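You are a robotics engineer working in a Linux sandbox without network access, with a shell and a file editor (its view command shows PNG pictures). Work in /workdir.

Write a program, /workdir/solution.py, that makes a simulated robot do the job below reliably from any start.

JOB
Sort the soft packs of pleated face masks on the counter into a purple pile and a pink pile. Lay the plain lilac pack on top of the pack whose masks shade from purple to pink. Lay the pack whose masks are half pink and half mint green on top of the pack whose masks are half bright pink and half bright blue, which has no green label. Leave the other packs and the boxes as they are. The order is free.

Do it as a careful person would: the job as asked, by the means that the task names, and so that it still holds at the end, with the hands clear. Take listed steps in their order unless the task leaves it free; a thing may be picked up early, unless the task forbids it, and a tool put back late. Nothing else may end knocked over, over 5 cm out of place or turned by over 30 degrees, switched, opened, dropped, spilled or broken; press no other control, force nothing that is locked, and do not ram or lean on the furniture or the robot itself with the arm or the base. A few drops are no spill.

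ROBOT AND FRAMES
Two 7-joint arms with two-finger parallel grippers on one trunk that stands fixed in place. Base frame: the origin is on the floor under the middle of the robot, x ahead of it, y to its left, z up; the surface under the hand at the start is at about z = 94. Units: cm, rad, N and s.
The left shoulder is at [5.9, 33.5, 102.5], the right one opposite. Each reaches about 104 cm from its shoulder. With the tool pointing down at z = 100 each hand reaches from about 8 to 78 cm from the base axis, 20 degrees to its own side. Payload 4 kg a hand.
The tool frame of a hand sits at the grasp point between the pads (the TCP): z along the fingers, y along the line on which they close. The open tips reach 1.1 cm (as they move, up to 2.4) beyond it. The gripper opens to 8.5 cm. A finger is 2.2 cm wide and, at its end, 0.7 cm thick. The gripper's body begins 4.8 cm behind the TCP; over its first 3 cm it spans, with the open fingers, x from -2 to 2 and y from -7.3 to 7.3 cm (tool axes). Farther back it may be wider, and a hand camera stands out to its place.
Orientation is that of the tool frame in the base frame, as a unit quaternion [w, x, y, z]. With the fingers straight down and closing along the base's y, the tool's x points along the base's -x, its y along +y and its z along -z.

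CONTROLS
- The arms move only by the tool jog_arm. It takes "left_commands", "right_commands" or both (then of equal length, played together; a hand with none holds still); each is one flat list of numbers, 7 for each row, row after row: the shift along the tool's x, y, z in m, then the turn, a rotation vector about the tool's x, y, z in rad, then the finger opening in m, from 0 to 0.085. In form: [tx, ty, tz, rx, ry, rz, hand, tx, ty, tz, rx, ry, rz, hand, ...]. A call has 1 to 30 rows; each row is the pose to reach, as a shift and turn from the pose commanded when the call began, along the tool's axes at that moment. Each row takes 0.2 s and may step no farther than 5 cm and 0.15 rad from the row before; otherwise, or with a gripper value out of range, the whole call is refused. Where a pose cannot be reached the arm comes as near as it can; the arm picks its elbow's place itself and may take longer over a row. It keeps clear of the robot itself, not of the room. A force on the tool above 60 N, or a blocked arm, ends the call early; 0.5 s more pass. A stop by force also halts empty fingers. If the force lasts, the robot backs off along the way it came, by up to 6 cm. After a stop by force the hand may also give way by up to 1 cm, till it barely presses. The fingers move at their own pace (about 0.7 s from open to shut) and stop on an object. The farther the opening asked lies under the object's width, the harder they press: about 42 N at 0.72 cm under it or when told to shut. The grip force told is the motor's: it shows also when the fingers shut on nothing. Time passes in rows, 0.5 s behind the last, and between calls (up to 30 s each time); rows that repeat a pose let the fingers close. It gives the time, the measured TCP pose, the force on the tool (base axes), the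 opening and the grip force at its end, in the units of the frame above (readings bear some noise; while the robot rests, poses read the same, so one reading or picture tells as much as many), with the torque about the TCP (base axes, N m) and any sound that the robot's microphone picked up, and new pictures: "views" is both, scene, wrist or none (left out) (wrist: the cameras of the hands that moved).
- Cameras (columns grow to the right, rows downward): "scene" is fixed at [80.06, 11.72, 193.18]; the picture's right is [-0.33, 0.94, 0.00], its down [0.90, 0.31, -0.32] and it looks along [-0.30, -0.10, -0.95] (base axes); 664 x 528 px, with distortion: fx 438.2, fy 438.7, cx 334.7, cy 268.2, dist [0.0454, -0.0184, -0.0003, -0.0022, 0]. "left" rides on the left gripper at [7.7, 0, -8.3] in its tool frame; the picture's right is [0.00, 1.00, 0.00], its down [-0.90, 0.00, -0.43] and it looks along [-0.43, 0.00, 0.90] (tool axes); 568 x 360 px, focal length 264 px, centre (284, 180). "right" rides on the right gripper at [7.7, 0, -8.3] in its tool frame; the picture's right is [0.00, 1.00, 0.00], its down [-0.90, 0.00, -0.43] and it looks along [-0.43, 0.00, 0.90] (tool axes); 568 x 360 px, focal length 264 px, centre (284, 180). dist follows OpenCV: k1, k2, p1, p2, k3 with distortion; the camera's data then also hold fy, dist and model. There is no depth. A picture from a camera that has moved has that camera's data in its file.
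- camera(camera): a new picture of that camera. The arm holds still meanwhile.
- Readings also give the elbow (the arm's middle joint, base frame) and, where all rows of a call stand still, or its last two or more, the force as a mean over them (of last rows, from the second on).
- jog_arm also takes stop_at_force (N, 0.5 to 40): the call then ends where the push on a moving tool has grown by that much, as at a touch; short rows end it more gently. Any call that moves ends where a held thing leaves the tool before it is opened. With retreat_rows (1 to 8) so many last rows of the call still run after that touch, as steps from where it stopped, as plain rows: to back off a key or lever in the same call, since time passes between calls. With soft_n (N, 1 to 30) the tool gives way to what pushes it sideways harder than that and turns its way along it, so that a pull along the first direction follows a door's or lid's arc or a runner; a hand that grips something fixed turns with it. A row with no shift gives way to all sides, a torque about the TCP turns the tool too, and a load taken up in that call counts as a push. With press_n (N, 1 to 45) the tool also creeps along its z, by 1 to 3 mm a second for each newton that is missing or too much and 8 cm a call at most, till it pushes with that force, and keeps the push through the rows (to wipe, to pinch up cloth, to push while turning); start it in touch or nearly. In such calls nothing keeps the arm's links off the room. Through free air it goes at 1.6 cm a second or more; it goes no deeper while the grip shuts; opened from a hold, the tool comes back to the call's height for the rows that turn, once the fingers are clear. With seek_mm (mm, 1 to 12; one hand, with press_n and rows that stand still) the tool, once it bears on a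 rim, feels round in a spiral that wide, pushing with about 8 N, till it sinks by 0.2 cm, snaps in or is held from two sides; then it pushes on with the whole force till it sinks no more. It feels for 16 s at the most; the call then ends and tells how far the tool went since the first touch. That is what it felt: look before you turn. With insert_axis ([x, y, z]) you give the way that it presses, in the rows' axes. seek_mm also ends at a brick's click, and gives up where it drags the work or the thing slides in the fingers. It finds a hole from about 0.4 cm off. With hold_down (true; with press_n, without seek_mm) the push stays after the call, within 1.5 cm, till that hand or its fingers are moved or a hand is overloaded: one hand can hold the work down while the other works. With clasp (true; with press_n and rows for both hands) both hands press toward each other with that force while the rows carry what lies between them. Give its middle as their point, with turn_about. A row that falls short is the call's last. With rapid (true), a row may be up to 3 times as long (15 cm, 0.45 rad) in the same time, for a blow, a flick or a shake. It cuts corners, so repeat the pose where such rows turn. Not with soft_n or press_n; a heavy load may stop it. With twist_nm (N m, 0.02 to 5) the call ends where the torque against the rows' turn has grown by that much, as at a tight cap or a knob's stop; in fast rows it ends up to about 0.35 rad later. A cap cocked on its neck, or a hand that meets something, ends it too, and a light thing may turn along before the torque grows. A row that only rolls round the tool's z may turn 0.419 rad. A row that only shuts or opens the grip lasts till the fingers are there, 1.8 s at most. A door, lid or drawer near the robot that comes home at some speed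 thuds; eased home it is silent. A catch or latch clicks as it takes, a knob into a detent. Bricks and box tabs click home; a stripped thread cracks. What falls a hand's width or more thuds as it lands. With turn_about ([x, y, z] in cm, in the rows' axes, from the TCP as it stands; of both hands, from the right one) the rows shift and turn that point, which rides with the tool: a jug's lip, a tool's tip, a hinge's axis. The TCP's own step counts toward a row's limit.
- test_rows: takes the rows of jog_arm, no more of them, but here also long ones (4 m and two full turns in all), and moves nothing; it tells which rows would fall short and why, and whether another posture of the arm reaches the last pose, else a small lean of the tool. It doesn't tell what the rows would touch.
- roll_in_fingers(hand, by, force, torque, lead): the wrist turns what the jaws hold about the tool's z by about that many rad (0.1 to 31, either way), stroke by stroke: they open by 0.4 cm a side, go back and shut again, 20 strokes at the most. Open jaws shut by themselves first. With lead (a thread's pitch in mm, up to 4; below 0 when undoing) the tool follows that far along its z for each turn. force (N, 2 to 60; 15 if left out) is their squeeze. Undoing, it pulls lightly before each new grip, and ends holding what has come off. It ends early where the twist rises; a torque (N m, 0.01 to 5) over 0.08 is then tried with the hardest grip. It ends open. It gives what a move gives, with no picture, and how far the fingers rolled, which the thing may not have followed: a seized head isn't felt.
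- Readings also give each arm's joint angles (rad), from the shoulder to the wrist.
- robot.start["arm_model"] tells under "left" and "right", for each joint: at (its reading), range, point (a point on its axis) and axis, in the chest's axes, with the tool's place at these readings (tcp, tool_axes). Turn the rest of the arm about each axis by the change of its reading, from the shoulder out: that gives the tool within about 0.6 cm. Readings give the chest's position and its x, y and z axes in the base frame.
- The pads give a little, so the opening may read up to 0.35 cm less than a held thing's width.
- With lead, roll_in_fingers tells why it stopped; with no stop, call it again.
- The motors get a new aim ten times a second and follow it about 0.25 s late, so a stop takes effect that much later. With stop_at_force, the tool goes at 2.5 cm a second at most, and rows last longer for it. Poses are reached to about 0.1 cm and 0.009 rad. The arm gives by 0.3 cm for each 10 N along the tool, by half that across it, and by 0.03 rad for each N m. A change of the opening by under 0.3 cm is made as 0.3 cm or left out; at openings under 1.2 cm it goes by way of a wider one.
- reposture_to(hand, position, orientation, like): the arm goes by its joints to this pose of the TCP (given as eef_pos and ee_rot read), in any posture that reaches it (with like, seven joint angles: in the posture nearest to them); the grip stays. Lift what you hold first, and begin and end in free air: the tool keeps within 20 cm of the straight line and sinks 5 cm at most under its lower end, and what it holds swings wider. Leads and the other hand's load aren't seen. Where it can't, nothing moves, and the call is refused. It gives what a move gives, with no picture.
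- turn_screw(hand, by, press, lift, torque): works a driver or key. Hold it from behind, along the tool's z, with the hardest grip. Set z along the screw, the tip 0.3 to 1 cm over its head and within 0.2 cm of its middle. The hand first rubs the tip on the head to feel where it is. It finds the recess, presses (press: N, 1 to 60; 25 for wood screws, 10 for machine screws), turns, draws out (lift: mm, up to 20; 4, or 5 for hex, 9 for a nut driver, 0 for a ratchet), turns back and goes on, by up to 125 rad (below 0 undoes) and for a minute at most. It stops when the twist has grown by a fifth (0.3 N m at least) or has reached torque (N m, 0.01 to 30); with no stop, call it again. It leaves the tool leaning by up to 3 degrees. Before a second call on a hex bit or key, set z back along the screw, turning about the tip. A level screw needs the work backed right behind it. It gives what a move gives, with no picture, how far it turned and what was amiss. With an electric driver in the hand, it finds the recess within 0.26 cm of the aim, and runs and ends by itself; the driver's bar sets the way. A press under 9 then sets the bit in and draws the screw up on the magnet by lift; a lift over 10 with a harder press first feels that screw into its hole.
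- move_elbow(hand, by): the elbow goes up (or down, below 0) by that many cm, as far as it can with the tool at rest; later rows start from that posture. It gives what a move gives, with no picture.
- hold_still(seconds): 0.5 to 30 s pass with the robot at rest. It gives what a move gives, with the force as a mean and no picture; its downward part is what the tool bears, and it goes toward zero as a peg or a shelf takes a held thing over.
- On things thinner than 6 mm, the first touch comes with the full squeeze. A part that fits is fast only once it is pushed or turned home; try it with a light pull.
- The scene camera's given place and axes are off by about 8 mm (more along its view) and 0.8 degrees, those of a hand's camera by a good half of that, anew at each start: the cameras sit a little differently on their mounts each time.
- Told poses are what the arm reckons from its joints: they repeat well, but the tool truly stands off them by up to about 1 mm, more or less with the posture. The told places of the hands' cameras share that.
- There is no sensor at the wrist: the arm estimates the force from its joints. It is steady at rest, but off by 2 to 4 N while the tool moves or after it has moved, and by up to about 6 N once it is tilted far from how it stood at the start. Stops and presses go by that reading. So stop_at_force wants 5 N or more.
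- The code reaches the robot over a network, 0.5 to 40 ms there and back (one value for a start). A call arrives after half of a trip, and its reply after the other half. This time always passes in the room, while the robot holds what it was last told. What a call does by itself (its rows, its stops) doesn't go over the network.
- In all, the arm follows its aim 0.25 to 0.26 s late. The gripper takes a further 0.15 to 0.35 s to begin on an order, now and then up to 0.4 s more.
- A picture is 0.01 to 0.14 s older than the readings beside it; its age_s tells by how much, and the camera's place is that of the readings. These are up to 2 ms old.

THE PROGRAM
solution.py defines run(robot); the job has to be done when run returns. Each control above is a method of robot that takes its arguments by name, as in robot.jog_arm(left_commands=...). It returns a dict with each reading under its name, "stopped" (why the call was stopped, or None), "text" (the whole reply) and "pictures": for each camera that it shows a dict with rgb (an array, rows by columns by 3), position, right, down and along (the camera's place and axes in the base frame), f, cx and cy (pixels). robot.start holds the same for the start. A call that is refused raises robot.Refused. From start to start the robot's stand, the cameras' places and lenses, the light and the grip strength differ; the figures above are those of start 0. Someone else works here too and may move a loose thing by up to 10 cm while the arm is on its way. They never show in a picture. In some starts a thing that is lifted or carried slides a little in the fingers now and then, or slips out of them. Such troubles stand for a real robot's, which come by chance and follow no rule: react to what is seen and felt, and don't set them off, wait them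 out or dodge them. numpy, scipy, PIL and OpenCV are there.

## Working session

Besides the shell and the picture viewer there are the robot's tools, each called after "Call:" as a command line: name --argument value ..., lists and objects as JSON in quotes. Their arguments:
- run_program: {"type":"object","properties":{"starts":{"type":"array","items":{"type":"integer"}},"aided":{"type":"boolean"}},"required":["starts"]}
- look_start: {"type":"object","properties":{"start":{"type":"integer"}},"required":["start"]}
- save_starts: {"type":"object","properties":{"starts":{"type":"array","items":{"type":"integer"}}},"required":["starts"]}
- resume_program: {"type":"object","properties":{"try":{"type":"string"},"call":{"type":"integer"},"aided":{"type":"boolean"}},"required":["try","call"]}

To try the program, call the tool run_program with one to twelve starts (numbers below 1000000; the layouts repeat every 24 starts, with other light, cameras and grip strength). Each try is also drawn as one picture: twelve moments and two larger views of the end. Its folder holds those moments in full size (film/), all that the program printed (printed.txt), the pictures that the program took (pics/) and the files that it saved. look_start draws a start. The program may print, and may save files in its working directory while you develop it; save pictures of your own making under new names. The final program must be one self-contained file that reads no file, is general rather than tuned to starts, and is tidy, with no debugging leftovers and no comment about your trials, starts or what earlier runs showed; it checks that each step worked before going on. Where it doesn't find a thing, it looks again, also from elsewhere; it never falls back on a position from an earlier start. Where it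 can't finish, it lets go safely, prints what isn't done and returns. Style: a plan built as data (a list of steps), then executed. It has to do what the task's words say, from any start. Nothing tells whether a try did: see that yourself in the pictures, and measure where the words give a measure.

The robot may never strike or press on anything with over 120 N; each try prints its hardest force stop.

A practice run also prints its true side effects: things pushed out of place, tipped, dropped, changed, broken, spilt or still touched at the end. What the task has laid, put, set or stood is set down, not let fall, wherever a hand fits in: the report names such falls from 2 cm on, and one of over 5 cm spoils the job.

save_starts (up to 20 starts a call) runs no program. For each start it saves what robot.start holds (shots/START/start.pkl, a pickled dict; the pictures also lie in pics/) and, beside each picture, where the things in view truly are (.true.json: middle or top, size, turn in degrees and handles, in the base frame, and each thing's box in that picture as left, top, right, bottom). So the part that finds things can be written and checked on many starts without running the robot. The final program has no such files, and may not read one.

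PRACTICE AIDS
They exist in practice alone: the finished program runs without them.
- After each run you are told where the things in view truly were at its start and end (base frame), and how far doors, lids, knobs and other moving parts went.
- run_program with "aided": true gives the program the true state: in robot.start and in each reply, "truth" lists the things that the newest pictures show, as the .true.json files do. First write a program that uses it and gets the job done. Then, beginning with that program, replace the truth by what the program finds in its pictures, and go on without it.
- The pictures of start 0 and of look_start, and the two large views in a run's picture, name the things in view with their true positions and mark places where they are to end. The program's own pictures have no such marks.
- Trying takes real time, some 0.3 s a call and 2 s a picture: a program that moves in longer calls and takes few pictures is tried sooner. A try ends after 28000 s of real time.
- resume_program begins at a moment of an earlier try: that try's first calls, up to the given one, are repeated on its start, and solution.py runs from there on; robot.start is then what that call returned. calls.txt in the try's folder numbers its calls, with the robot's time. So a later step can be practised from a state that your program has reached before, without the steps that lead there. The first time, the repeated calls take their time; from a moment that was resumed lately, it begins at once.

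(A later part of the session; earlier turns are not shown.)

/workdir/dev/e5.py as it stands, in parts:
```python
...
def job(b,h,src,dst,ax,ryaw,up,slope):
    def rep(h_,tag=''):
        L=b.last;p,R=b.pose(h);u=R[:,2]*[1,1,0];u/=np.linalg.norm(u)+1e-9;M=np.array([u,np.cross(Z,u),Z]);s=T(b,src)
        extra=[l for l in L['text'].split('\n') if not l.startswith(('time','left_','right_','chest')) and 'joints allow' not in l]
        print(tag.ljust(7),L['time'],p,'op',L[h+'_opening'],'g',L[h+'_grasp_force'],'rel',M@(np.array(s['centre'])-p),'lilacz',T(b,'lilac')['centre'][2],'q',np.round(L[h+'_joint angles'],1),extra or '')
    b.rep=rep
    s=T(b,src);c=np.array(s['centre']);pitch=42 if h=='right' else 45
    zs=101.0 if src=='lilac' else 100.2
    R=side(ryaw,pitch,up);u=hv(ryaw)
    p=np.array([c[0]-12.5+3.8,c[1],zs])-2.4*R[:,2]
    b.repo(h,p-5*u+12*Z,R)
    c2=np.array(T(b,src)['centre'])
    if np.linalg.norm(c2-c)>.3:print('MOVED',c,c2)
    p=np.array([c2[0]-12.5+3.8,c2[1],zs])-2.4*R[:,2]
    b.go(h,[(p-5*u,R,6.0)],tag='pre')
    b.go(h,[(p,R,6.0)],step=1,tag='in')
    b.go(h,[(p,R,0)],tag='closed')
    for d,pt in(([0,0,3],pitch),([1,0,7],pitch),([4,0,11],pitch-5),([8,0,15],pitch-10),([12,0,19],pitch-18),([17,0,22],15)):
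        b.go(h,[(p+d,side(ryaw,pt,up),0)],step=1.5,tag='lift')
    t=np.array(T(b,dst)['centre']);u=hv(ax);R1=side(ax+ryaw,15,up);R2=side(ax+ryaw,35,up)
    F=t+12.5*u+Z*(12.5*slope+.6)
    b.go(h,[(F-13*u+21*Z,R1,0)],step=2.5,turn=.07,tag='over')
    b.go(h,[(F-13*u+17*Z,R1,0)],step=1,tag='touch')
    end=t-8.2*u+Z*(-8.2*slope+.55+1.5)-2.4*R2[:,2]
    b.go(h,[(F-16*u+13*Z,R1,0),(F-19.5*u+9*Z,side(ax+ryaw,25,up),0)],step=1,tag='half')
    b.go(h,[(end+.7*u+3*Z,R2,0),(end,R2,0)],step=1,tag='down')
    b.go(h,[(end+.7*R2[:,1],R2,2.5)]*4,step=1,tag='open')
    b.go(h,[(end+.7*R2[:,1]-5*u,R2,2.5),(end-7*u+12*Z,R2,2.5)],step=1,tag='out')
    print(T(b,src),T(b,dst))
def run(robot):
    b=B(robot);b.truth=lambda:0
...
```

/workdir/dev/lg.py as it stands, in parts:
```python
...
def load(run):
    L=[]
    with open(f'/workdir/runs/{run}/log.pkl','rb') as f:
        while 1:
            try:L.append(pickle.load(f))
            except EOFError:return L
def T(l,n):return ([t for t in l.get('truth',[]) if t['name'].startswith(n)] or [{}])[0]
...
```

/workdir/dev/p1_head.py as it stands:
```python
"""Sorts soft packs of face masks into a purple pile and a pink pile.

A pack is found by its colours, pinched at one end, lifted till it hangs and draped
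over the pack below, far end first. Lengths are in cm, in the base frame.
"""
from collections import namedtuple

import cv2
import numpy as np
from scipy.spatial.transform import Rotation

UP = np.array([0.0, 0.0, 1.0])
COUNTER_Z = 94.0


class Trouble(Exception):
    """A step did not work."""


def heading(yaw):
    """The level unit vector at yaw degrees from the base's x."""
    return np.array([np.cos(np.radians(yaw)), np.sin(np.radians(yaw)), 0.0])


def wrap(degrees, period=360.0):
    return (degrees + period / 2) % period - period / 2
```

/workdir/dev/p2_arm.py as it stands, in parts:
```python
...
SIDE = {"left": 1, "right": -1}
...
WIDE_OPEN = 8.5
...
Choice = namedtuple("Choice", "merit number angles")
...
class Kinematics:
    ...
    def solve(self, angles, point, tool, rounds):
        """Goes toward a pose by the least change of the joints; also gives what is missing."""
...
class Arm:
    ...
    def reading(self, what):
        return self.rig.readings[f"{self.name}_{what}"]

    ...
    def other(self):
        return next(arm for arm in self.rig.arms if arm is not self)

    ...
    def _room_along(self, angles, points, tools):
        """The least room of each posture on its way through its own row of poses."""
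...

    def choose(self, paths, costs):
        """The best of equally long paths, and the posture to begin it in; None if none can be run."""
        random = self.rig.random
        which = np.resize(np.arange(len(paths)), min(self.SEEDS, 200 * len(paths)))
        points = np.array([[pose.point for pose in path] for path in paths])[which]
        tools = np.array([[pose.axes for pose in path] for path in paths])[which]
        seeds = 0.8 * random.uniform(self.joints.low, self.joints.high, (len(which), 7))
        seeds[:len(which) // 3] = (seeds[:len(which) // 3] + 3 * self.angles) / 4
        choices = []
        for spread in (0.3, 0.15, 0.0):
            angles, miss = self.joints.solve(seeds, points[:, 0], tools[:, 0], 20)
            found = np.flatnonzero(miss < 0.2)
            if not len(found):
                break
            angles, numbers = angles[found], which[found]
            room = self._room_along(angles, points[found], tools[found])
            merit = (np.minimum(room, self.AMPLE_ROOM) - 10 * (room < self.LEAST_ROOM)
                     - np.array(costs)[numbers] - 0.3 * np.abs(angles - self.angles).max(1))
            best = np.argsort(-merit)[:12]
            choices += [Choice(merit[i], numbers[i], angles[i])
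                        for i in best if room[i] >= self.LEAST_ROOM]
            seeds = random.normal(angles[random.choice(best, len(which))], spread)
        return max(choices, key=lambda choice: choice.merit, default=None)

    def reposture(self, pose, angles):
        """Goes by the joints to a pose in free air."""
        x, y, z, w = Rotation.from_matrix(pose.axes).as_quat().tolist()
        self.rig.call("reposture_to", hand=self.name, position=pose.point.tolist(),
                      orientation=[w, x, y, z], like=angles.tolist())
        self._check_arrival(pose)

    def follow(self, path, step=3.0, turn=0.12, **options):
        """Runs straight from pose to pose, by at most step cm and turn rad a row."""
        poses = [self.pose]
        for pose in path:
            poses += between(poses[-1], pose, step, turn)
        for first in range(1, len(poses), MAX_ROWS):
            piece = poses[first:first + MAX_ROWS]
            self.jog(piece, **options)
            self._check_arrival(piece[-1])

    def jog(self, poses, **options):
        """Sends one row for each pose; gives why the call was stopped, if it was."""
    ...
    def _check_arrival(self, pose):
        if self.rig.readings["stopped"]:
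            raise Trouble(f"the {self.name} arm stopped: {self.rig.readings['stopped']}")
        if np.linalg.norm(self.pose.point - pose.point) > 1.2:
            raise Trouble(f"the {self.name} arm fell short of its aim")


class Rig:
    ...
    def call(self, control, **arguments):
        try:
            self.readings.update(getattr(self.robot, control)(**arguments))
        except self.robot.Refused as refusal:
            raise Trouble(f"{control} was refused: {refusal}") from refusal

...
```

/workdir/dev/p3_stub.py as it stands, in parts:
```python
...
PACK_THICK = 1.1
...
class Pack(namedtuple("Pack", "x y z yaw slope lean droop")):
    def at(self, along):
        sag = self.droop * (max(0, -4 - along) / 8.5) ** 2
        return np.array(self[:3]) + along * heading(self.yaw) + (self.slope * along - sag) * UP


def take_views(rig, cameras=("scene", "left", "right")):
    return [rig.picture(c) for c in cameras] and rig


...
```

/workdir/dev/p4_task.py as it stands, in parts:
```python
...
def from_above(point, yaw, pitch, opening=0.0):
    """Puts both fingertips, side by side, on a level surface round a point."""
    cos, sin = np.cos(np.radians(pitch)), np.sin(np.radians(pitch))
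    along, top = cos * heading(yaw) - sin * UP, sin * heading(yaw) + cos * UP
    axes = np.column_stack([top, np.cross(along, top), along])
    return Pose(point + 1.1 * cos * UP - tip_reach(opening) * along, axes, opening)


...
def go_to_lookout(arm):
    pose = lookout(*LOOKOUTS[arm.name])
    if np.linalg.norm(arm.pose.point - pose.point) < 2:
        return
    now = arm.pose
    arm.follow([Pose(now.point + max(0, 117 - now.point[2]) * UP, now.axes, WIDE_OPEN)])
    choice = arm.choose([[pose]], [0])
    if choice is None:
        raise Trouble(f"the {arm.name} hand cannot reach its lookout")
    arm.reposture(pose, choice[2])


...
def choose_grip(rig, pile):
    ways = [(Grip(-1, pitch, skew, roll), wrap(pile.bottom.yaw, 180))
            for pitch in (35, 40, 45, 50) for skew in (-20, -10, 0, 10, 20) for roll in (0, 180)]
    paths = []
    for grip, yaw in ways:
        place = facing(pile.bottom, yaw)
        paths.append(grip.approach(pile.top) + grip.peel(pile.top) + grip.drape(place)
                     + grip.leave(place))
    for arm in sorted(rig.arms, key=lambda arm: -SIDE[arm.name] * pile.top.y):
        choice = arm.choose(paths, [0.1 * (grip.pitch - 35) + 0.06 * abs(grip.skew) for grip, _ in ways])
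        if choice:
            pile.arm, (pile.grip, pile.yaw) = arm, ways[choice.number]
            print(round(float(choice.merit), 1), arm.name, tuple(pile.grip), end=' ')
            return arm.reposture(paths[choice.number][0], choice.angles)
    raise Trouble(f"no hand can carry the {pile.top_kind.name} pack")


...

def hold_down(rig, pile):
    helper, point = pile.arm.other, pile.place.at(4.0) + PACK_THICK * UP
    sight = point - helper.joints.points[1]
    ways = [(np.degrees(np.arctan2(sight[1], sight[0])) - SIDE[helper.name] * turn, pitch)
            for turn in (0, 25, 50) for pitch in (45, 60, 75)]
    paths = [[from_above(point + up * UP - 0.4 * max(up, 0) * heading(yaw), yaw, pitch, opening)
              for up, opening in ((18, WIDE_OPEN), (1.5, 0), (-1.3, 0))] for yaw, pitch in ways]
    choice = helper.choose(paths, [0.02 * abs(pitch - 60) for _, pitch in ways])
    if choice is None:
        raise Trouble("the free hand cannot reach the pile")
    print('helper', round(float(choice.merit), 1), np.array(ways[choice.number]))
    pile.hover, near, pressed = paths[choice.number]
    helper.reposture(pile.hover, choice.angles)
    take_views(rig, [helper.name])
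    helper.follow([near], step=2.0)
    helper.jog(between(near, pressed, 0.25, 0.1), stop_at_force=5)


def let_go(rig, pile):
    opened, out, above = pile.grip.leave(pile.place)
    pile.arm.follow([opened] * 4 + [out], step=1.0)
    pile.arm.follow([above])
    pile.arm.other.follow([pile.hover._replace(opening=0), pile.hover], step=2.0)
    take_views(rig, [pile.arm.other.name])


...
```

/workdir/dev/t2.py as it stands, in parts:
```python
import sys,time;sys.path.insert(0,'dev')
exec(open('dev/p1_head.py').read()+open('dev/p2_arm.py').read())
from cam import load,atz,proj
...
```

View /workdir/dev/v.png

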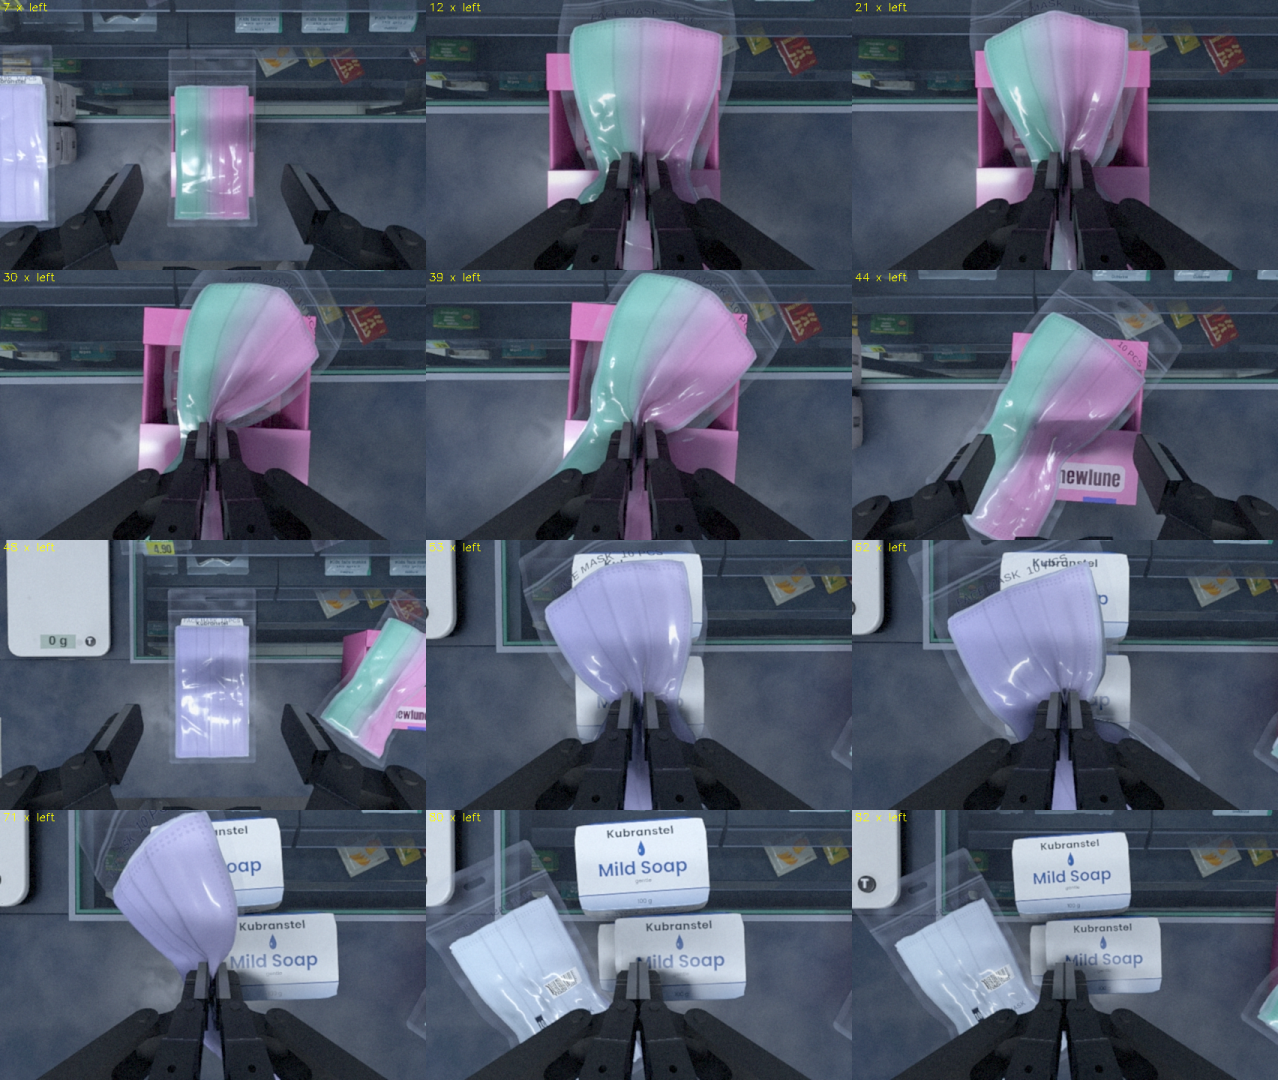

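```bash
cd /workdir && python3 - <<'E'
s=open('dev/p2_arm.py').read()
a=s.index("    def choose(");b=s.index("    def follow(")
s=s[:a]+'''    def _choices(self, paths, costs):
        """Postures from which one of the equally long paths can be run, the best first."""
        random = self.rig.random
        which = np.resize(np.arange(len(paths)), min(self.SEEDS, 200 * len(paths)))
        points = np.array([[pose.point for pose in path] for path in paths])[which]
        tools = np.array([[pose.axes for pose in path] for path in paths])[which]
        seeds = 0.8 * random.uniform(self.joints.low, self.joints.high, (len(which), 7))
        seeds[:len(which) // 3] = (seeds[:len(which) // 3] + 3 * self.angles) / 4
        choices = []
        for spread in (0.3, 0.15, 0.0):
            angles, miss = self.joints.solve(seeds, points[:, 0], tools[:, 0], 20)
            found = np.flatnonzero(miss < 0.2)
            if not len(found):
                break
            angles, numbers = angles[found], which[found]
            room = self._room_along(angles, points[found], tools[found])
            merit = (np.minimum(room, self.AMPLE_ROOM) - 10 * (room < self.LEAST_ROOM)
                     - np.array(costs)[numbers] - 0.3 * np.abs(angles - self.angles).max(1))
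            choices += [Choice(merit[i], numbers[i], angles[i])
                        for i in np.flatnonzero(room >= self.LEAST_ROOM)]
            best = np.argsort(-merit)[:12]
            seeds = random.normal(angles[random.choice(best, len(which))], spread)
        return sorted(choices, key=lambda choice: -choice.merit)

    def begin(self, paths, costs):
        """Goes through free air to the start of the best path; gives its number, or None."""
        refused = []
        for choice in self._choices(paths, costs):
            if len(refused) >= 6 or any(np.abs(choice.angles - old).max() < 0.7 for old in refused):
                continue
            pose = paths[choice.number][0]
            x, y, z, w = Rotation.from_matrix(pose.axes).as_quat().tolist()
            try:
                self.rig.call("reposture_to", hand=self.name, position=pose.point.tolist(),
                              orientation=[w, x, y, z], like=choice.angles.tolist())
            except Trouble:
                refused.append(choice.angles)
                continue
            self._check_arrival(pose)
            return choice.number
        return None

'''+s[b:]
open('dev/p2_arm.py','w').write(s)
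s=open('dev/p4_task.py').read()
s=s.replace('''    choice = arm.choose([[pose]], [0])
    if choice is None:
''','''    if arm.begin([[pose]], [0]) is None:
''').replace("    arm.reposture(pose, choice[2])\n","")
s=s.replace("choice = arm.choose(paths","number = arm.begin(paths").replace('''        if choice:
            pile.arm, (pile.grip, pile.yaw) = arm, ways[choice.number]
            print(round(float(choice.merit), 1), arm.name, tuple(pile.grip), end=' ')
            return arm.reposture(paths[choice.number][0], choice.angles)
''','''        if number is not None:
            pile.arm, (pile.grip, pile.yaw) = arm, ways[number]
            print(arm.name, tuple(pile.grip), end=' ')
            return
''')
a=s.index("def hold_down(");b=s.index("def let_go(")
s=s[:a]+'''def hold_down(rig, pile):
    helper, point = pile.arm.other, pile.place.at(3.5) + PACK_THICK * UP
    sight = point - helper.joints.points[1]
    ways = [(np.degrees(np.arctan2(sight[1], sight[0])) - SIDE[helper.name] * turn, pitch)
            for turn in (0, 20, 40, 60) for pitch in (35, 45, 60, 75)]
    paths = [[from_above(point + up * UP - back * heading(yaw), yaw, pitch, opening)
              for back, up, opening in ((12, 18, WIDE_OPEN), (0, 1.5, 0), (0, -2.5, 0))]
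             for yaw, pitch in ways]
    number = helper.begin(paths, [0.02 * abs(pitch - 60) for _, pitch in ways])
    if number is None:
        raise Trouble("the free hand cannot reach the pile")
    pile.hover, near, _ = paths[number]
    take_views(rig, [helper.name])
    helper.follow([near], step=2.0)
    helper.jog([near] * 14, press_n=6, insert_axis=(near.axes.T @ -UP).tolist(), hold_down=True)
    print('helper', np.array(ways[number]), (helper.pose.point - near.point)[2:], helper.reading('wrist_force'))


'''+s[b:]
s=s.replace("    pile.arm.other.follow([pile.hover._replace(opening=0), pile.hover], step=2.0)\n","""    now = pile.arm.other.pose
    pile.arm.other.follow([now._replace(point=now.point + 5 * UP), pile.hover], step=2.0)
""")
open('dev/p4_task.py','w').write(s)
s=open('dev/dbg.py').read()
s=s.replace(">.6:",">1.0:")
open('dev/dbg.py','w').write(s)
E
cat dev/p1_head.py dev/p2_arm.py dev/p3_stub.py dev/p4_task.py dev/dbg.py > solution.py; python3 dev/fake.py 0 1 2 3 | grep -v RESULT
```

```text
left (-1, 35, 20, 180) helper [40.9 60. ] [0.] [0.0, 0.0, 0.0]
right (-1, 40, 10, 0) helper [-48.7  60. ] [0.] [0.0, 0.0, 0.0]
0 cpu 6.8 t 79.20000000000003
left (-1, 50, 0, 180) helper [58.3 60. ] [0.] [0.0, 0.0, 0.0]
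right (-1, 35, 0, 0) helper [-73.2  35. ] [0.] [0.0, 0.0, 0.0]
1 cpu 7.7 t 79.20000000000003
left (-1, 35, 10, 180) helper [35.9 60. ] [0.] [0.0, 0.0, 0.0]
right (-1, 35, 0, 0) helper [-51.6  45. ] [0.] [0.0, 0.0, 0.0]
2 cpu 7.4 t 79.20000000000003
left (-1, 35, 10, 180) helper [37. 60.] [0.] [0.0, 0.0, 0.0]
right (-1, 40, 0, 0) helper [-52.4  60. ] [0.] [0.0, 0.0, 0.0]
3 cpu 7.0 t 79.40000000000003
```

Call:
run_program --starts '[8,10,11]' --aided true

```text
start 8: the program ran to its end; ended at 141 s after 94 calls; force stops 0; side effects: none; picture: runs/020_start8/film.png
truly, at the start (base frame, cm): lilac mask pack middle [40.0, 22.0, 101.3], turned -90.0 degrees; purple and pink mask pack middle [71.6, -4.8, 96.2], turned 23.0 degrees; pink and green mask pack middle [40.1, -6.0, 100.5], turned -90.0 degrees; pink and blue mask pack middle [78.2, 21.3, 96.0], turned 101.0 degrees; soap box middle [38.5, 22.0, 99.1], turned -90.0 degrees; soap box middle [45.5, 22.0, 99.1], turned -90.0 degrees; soap box middle [38.5, 22.0, 95.7], turned -90.0 degrees; soap box middle [45.5, 22.0, 95.7], turned -90.0 degrees; pink sweets box middle [38.5, -6.0, 96.7], turned 0.0 degrees; berry chew bar middle [38.0, -6.0, 95.2], turned -1.0 degrees; berry chew bar middle [40.5, -6.0, 95.2], turned 0.0 degrees; berry chew bar middle [43.0, -6.0, 95.2], turned 1.0 degrees; kitchen scale tare button middle [45.9, 42.5, 95.9], slid to -0.0 (shut 0.0, open 0.2); kitchen scale middle [54.5, 48.0, 94.9], turned -90.0 degrees; green-label mask pack middle [72.0, 3.0, 95.5], turned 6.0 degrees; green-label mask pack middle [74.4, 32.8, 95.2], turned 95.0 degrees
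truly, at the end (base frame, cm): lilac mask pack middle [69.7, -3.7, 96.4]; purple and pink mask pack middle [70.5, -3.2, 95.7]; pink and green mask pack middle [70.8, 20.1, 96.0]; pink and blue mask pack middle [77.1, 23.2, 95.9], turned 106.0 degrees; kitchen scale tare button middle [45.9, 42.5, 95.9], slid to -0.0 (shut 0.0, open 0.2); kitchen scale middle [54.5, 48.0, 94.9], turned -90.0 degrees; soap box middle [45.5, 22.0, 99.1], turned -90.0 degrees; soap box middle [38.5, 22.0, 99.1], turned -90.0 degrees; soap box middle [45.5, 22.0, 95.7], turned -90.0 degrees; soap box middle [38.5, 22.0, 95.7], turned -90.0 degrees
truly, parts that move: kitchen scale tare button slides from 0 (shut) to 2 (open) mm: -0 at the start, -0 to -0 on the way, -0 at the end
left (-1, 35, 20, 180) helper [40.9 60. ] [-3.] [-0.7, 1.3, 2.2]
MOVED 39 let_go purple and pink mask pack [71.4 -4.7 95.9] [70.6 -3.  95.7]
MOVED 39 let_go pink and blue mask pack [78.1 21.5 96. ] [77.3 23.1 95.9]
RESULT lilac [-1.7 -1.1  0.2 -0.6]
right (-1, 40, 10, 0) helper [-67.2  35. ] [-1.3] [-0.2, 1.1, 3.7]
RESULT pink and green [-7.  -1.1  0.1 -4.6]

start 10: the program ran to its end; ended at 137 s after 94 calls; force stops 0; side effects: none; picture: runs/020_start10/film.png
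truly, at the start (base frame, cm): lilac mask pack middle [45.0, 17.0, 101.3], turned -90.0 degrees; purple and pink mask pack middle [76.6, -9.8, 96.2], turned 23.0 degrees; pink and green mask pack middle [45.1, -11.0, 100.5], turned -90.0 degrees; pink and blue mask pack middle [83.2, 16.3, 96.0], turned 101.0 degrees; soap box middle [50.5, 17.0, 99.1], turned -90.0 degrees; soap box middle [43.5, 17.0, 95.7], turned -90.0 degrees; pink sweets box middle [43.5, -11.0, 96.7], turned 0.0 degrees; soap box middle [50.5, 17.0, 95.7], turned -90.0 degrees; berry chew bar middle [45.5, -11.0, 95.2], turned 0.0 degrees; berry chew bar middle [48.0, -11.0, 95.2], turned 1.0 degrees; kitchen scale tare button middle [50.9, 37.5, 95.9], slid to -0.0 (shut 0.0, open 0.2); kitchen scale middle [59.5, 43.0, 94.9], turned -90.0 degrees; green-label mask pack middle [77.0, -2.0, 95.5], turned 6.0 degrees; green-label mask pack middle [79.4, 27.8, 95.2], turned 95.0 degrees
truly, at the end (base frame, cm): lilac mask pack middle [74.3, -5.0, 95.9]; purple and pink mask pack middle [75.5, -7.0, 95.2]; pink and green mask pack middle [81.1, 16.8, 96.0]; pink and blue mask pack middle [81.4, 16.5, 95.1]; kitchen scale tare button middle [50.9, 37.5, 95.9], slid to -0.0 (shut 0.0, open 0.2); kitchen scale middle [59.5, 43.0, 94.9], turned -90.0 degrees; soap box middle [43.5, 17.0, 99.1], turned -90.0 degrees; soap box middle [50.5, 17.0, 99.1], turned -90.0 degrees; soap box middle [43.5, 17.0, 95.7], turned -90.0 degrees; soap box middle [50.5, 17.0, 95.7], turned -90.0 degrees; pink sweets box middle [43.5, -11.0, 96.7], turned 0.0 degrees
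truly, parts that move: kitchen scale tare button slides from 0 (shut) to 2 (open) mm: -0 at the start, -0 to -0 on the way, -0 at the end
left (-1, 35, 10, 180) helper [35.9 60. ] [-3.3] [-0.7, 1.5, 1.7]
MOVED 39 let_go purple and pink mask pack [76.4 -9.7 95.9] [75.5 -6.9 95.2]
RESULT lilac [-5.2 -0.1 -0.3  0.9]
right (-1, 50, 10, 0) helper [-51.7  45. ] [-2.9] [0.0, -0.8, 0.5]
RESULT pink and green [-1.5  0.7  0.1 -2.2]

start 11: the program ran to its end; ended at 145 s after 94 calls; force stops 0; side effects: none; picture: runs/020_start11/film.png
truly, at the start (base frame, cm): lilac mask pack middle [40.0, 17.0, 101.3], turned -90.0 degrees; purple and pink mask pack middle [71.6, -9.8, 96.2], turned 23.0 degrees; pink and green mask pack middle [40.1, -11.0, 100.5], turned -90.0 degrees; pink and blue mask pack middle [78.2, 16.3, 96.0], turned 101.0 degrees; pink sweets box middle [38.5, -11.0, 96.7], turned 0.0 degrees; soap box middle [45.5, 17.0, 99.1], turned -90.0 degrees; berry chew bar middle [43.0, -11.0, 95.2], turned 1.0 degrees; berry chew bar middle [40.5, -11.0, 95.2], turned 0.0 degrees; berry chew bar middle [38.0, -11.0, 95.2], turned -1.0 degrees; soap box middle [45.5, 17.0, 95.7], turned -90.0 degrees; kitchen scale tare button middle [45.9, 37.5, 95.9], slid to -0.0 (shut 0.0, open 0.2); kitchen scale middle [54.5, 43.0, 94.9], turned -90.0 degrees; green-label mask pack middle [72.0, -2.1, 95.5], turned 6.0 degrees; green-label mask pack middle [74.4, 27.8, 95.2], turned 95.0 degrees; kids mask pack middle [83.2, -11.2, 96.4], turned 128.0 degrees
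truly, at the end (base frame, cm): lilac mask pack middle [71.4, -9.8, 96.0]; purple and pink mask pack middle [71.4, -9.7, 95.2]; pink and green mask pack middle [74.6, 15.5, 95.7]; pink and blue mask pack middle [77.1, 15.8, 95.0]; kitchen scale tare button middle [45.9, 37.5, 95.9], slid to -0.0 (shut 0.0, open 0.2); kitchen scale middle [54.5, 43.0, 94.9], turned -90.0 degrees; soap box middle [45.5, 17.0, 99.1], turned -90.0 degrees; soap box middle [38.5, 17.0, 99.1], turned -90.0 degrees; soap box middle [45.5, 17.0, 95.7], turned -90.0 degrees; soap box middle [38.5, 17.0, 95.7], turned -90.0 degrees; pink sweets box middle [38.5, -11.0, 96.7], turned 0.0 degrees
truly, parts that move: kitchen scale tare button slides from 0 (shut) to 2 (open) mm: -0 at the start, -0 to -0 on the way, -0 at the end
left (-1, 35, 10, 180) helper [37. 60.] [-3.2] [-0.5, 0.0, 1.6]
RESULT lilac [-0.1 -0.1 -0.2 -1.2]
right (-1, 40, 0, 0) helper [-52.7  60. ] [-3.3] [-0.7, -1.9, 1.7]
RESULT pink and green [-3.6 -0.1 -0.3 -0.8]
```

```bash
cd /workdir && python3 - <<'E'
s=open('dev/e5.py').read()
s=s.replace("        print(tag.ljust(7)","        if tag in('closed','down','open','out'):print(tag.ljust(7)").replace(",'lilacz',T(b,'lilac')['centre'][2],'q',np.round(L[h+'_joint angles'],1)","").replace("    print(T(b,src),T(b,dst))\n","")
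open('solution.py','w').write(open('dev/lib.py').read()+s)
E
grep -E "let_go" runs/020_start10/trace.txt | cut -c1-90; python3 - <<'E'
import sys;sys.path.insert(0,'/workdir/dev')
from lg import *
for r in(8,10,11):
    L=load(f'020_start{r}')
    for i in(37,38,82,83):print(r,i+1,L[i]['step'],L[i]['left_wrist_force'],L[i]['right_wrist_force'],L[i]['left_eef_pos'][2],L[i]['right_eef_pos'][2],L[i]['left_grasp_force'],L[i]['right_grasp_force'])
E
```

```text
39 let_go jog_ 57.6 left [ 70.    4.6 100.7] op 3.97 F [1.8, -0.4, 1.4] q [-2.6 -0.7 -2.4 
40 let_go jog_ 59.6 left [ 69.5   6.  120.5] op 4.0 F [-1.7, 0.2, -1.9] q [-2.6 -0.6 -2.3 
41 let_go jog_ 62.8 right [ 67.8 -20.4 117.3] op 8.51 F [0.1, 0.8, -1.6] q [-0.4  0.6 -1.1
84 let_go jog_ 122.7 right [67.  13.6 99.3] op 4.0 F [1.1, 0.5, -1.1] q [-2.1 -0.7 -2.6  1
85 let_go jog_ 124.6 right [ 65.6  13.3 119.2] op 4.0 F [-0.1, 1.6, -1.8] q [-2.1 -0.6 -2.
86 let_go jog_ 127.7 left [ 78.2  26.9 117.5] op 8.51 F [-1.6, 0.1, 0.5] q [-0.5  1.  -1.4
8 38 hold_down [-0.5, -0.4, 1.3] [-0.7, 1.3, 2.2] 99.51 98.97 3.6 24.1
8 39 let_go [-0.5, -0.2, 3.2] [1.1, 2.9, 2.5] 100.61 98.05 0.1 24.5
8 83 hold_down [-0.2, 1.1, 3.7] [-1.8, 2.3, -0.4] 100.47 98.37 25.7 2.9
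8 84 let_go [-0.9, 0.6, 3.7] [0.6, 1.8, -0.8] 99.79 99.24 26.2 0.2
10 38 hold_down [0.1, 0.6, 0.0] [-0.7, 1.5, 1.7] 99.5 98.64 0.5 14.4
10 39 let_go [1.8, -0.4, 1.4] [-0.4, 0.7, 1.9] 100.68 97.54 0.0 13.9
10 83 hold_down [0.0, -0.8, 0.5] [-0.5, 1.9, -0.7] 99.0 98.4 19.3 0.7
10 84 let_go [0.7, -1.5, 2.9] [1.1, 0.5, -1.1] 97.62 99.32 14.1 0.0
11 38 hold_down [0.3, -1.4, 0.6] [-0.5, 0.0, 1.6] 99.54 98.77 0.8 17.2
11 39 let_go [0.6, -2.6, 0.4] [-0.9, 0.5, 2.1] 100.58 97.58 0.0 16.9
11 83 hold_down [-0.7, -1.9, 1.7] [0.4, -0.2, -0.7] 98.86 98.43 21.9 0.6
11 84 let_go [0.3, 0.1, 0.9] [1.6, -0.7, -0.4] 97.51 99.38 16.9 0.1
```

Call:
run_program --starts '[8,10]' --aided true

```text
start 8: the program ran to its end; ended at 84 s after 34 calls; force stops 0; side effects: none; picture: runs/021_start8/film.png
truly, at the start (base frame, cm): lilac mask pack middle [40.0, 22.0, 101.3], turned -90.0 degrees; purple and pink mask pack middle [71.6, -4.8, 96.2], turned 23.0 degrees; pink and green mask pack middle [40.1, -6.0, 100.5], turned -90.0 degrees; pink and blue mask pack middle [78.2, 21.3, 96.0], turned 101.0 degrees; soap box middle [38.5, 22.0, 99.1], turned -90.0 degrees; soap box middle [45.5, 22.0, 99.1], turned -90.0 degrees; soap box middle [38.5, 22.0, 95.7], turned -90.0 degrees; soap box middle [45.5, 22.0, 95.7], turned -90.0 degrees; pink sweets box middle [38.5, -6.0, 96.7], turned 0.0 degrees; berry chew bar middle [38.0, -6.0, 95.2], turned -1.0 degrees; berry chew bar middle [40.5, -6.0, 95.2], turned 0.0 degrees; berry chew bar middle [43.0, -6.0, 95.2], turned 1.0 degrees; kitchen scale tare button middle [45.9, 42.5, 95.9], slid to -0.0 (shut 0.0, open 0.2); kitchen scale middle [54.5, 48.0, 94.9], turned -90.0 degrees; green-label mask pack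 middle [72.0, 3.0, 95.5], turned 6.0 degrees; green-label mask pack middle [74.4, 32.8, 95.2], turned 95.0 degrees
truly, at the end (base frame, cm): lilac mask pack middle [73.9, -5.9, 97.5]; purple and pink mask pack middle [70.7, -5.1, 96.1], turned 19.0 degrees; pink and green mask pack middle [78.9, 23.0, 97.0]; pink and blue mask pack middle [78.2, 21.6, 95.9], turned 100.0 degrees; green-label mask pack middle [74.3, 33.2, 95.2], turned 95.0 degrees; soap box middle [45.5, 22.0, 99.1], turned -90.0 degrees; white mask pack middle [87.1, 23.7, 95.8], turned -170.0 degrees; soap box middle [45.5, 22.0, 95.7], turned -90.0 degrees; green-label mask pack middle [72.0, 3.0, 95.5], turned 6.0 degrees; white mask pack middle [85.7, 6.5, 95.3], turned -167.0 degrees; kitchen scale middle [54.5, 48.0, 94.9], turned -90.0 degrees; soap box middle [38.5, 22.0, 99.1], turned -90.0 degrees; kitchen scale tare button middle [45.9, 42.5, 95.9], slid to -0.0 (shut 0.0, open 0.2); soap box middle [38.5, 22.0, 95.7], turned -90.0 degrees; kids mask pack middle [83.2, -6.3, 96.4], turned 128.0 degrees; berry chew bar middle [43.0, -6.0, 95.2], turned 1.0 degrees
truly, parts that move: kitchen scale tare button slides from 0 (shut) to 2 (open) mm: -0 at the start, -0 to -0 on the way, -0 at the end
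closed  16.2 [ 29.64  21.56 102.75] op 0.15 g 28.4 rel [11.28 -1.57 -1.65] 
down    35.0 [67.31  4.36 99.7 ] op 0.15 g 27.3 rel [11.77 -0.2  -1.7 ] 
open    36.3 [ 67.47   4.08 100.15] op 2.48 g 0.0 rel [11.92 -0.43 -2.35] 
out     40.3 [ 64.52  10.83 111.71] op 2.48 g 0.0 rel [ 19.14  -1.81 -14.21] 
closed  50.8 [ 29.61  -6.18 101.85] op 0.2 g 29.2 rel [10.97 -0.73 -1.95] 
down    75.6 [68.12 19.31 98.4 ] op 0.15 g 28.6 rel [11.24  0.86 -1.  ] ['stops so far: 2']
open    76.9 [68.6  19.39 98.98] op 2.48 g 0.1 rel [10.97  0.49 -1.68] ['stops so far: 2']
out     81.0 [ 61.23  17.94 110.42] op 2.48 g 0.0 rel [ 18.35  -0.13 -13.42] ['stops so far: 2']

start 10: the program ran to its end; ended at 72 s after 34 calls; force stops 0; side effects: none; picture: runs/021_start10/film.png
truly, at the start (base frame, cm): lilac mask pack middle [45.0, 17.0, 101.3], turned -90.0 degrees; purple and pink mask pack middle [76.6, -9.8, 96.2], turned 23.0 degrees; pink and green mask pack middle [45.1, -11.0, 100.5], turned -90.0 degrees; pink and blue mask pack middle [83.2, 16.3, 96.0], turned 101.0 degrees; soap box middle [50.5, 17.0, 99.1], turned -90.0 degrees; soap box middle [43.5, 17.0, 95.7], turned -90.0 degrees; pink sweets box middle [43.5, -11.0, 96.7], turned 0.0 degrees; soap box middle [50.5, 17.0, 95.7], turned -90.0 degrees; berry chew bar middle [45.5, -11.0, 95.2], turned 0.0 degrees; berry chew bar middle [48.0, -11.0, 95.2], turned 1.0 degrees; kitchen scale tare button middle [50.9, 37.5, 95.9], slid to -0.0 (shut 0.0, open 0.2); kitchen scale middle [59.5, 43.0, 94.9], turned -90.0 degrees; green-label mask pack middle [77.0, -2.0, 95.5], turned 6.0 degrees; green-label mask pack middle [79.4, 27.8, 95.2], turned 95.0 degrees
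truly, at the end (base frame, cm): lilac mask pack middle [78.2, -11.9, 97.3]; purple and pink mask pack middle [76.4, -9.9, 96.1], turned 23.0 degrees; pink and green mask pack middle [83.7, 16.6, 97.0]; pink and blue mask pack middle [83.2, 16.5, 95.9], turned 100.0 degrees; kitchen scale tare button middle [50.9, 37.5, 95.9], slid to -0.0 (shut 0.0, open 0.2); kitchen scale middle [59.5, 43.0, 94.9], turned -90.0 degrees; soap box middle [50.5, 17.0, 99.1], turned -90.0 degrees; soap box middle [43.5, 17.0, 99.1], turned -90.0 degrees; pink sweets box middle [43.5, -11.0, 96.7], turned 0.0 degrees; berry chew bar middle [48.0, -11.0, 95.2], turned 1.0 degrees; berry chew bar middle [45.5, -11.0, 95.2], turned 0.0 degrees; soap box middle [50.5, 17.0, 95.7], turned -90.0 degrees; berry chew bar middle [43.0, -11.0, 95.2], turned -1.0 degrees; soap box middle [43.5, 17.0, 95.7], turned -90.0 degrees; green-label mask pack middle [79.3, 28.3, 95.2], turned 96.0 degrees
truly, parts that move: kitchen scale tare button slides from 0 (shut) to 2 (open) mm: -0 at the start, -0 to -0 on the way, -0 at the end
closed  10.0 [ 34.6   16.64 102.64] op 0.19 g 18.8 rel [11.29 -1.73 -1.54] 
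down    28.8 [72.3  -0.61 99.63] op 0.16 g 18.1 rel [11.95 -1.32 -1.83] 
open    30.1 [ 72.48  -1.05 100.16] op 2.48 g 0.2 rel [12.23 -1.43 -2.66] 
out     34.2 [ 69.62   5.76 111.71] op 2.48 g 0.1 rel [ 19.44  -3.07 -14.41] 
closed  45.0 [ 34.56 -11.14 101.73] op 0.24 g 19.1 rel [10.71 -0.77 -1.83] 
down    63.5 [73.16 14.36 98.52] op 0.13 g 17.7 rel [10.65 -0.73 -1.22] 
open    64.8 [73.56 14.49 98.95] op 2.48 g 0.0 rel [10.42 -0.79 -1.75] 
out     68.9 [ 66.23  13.14 110.5 ] op 2.48 g 0.1 rel [ 17.76  -1.36 -13.5 ]
```

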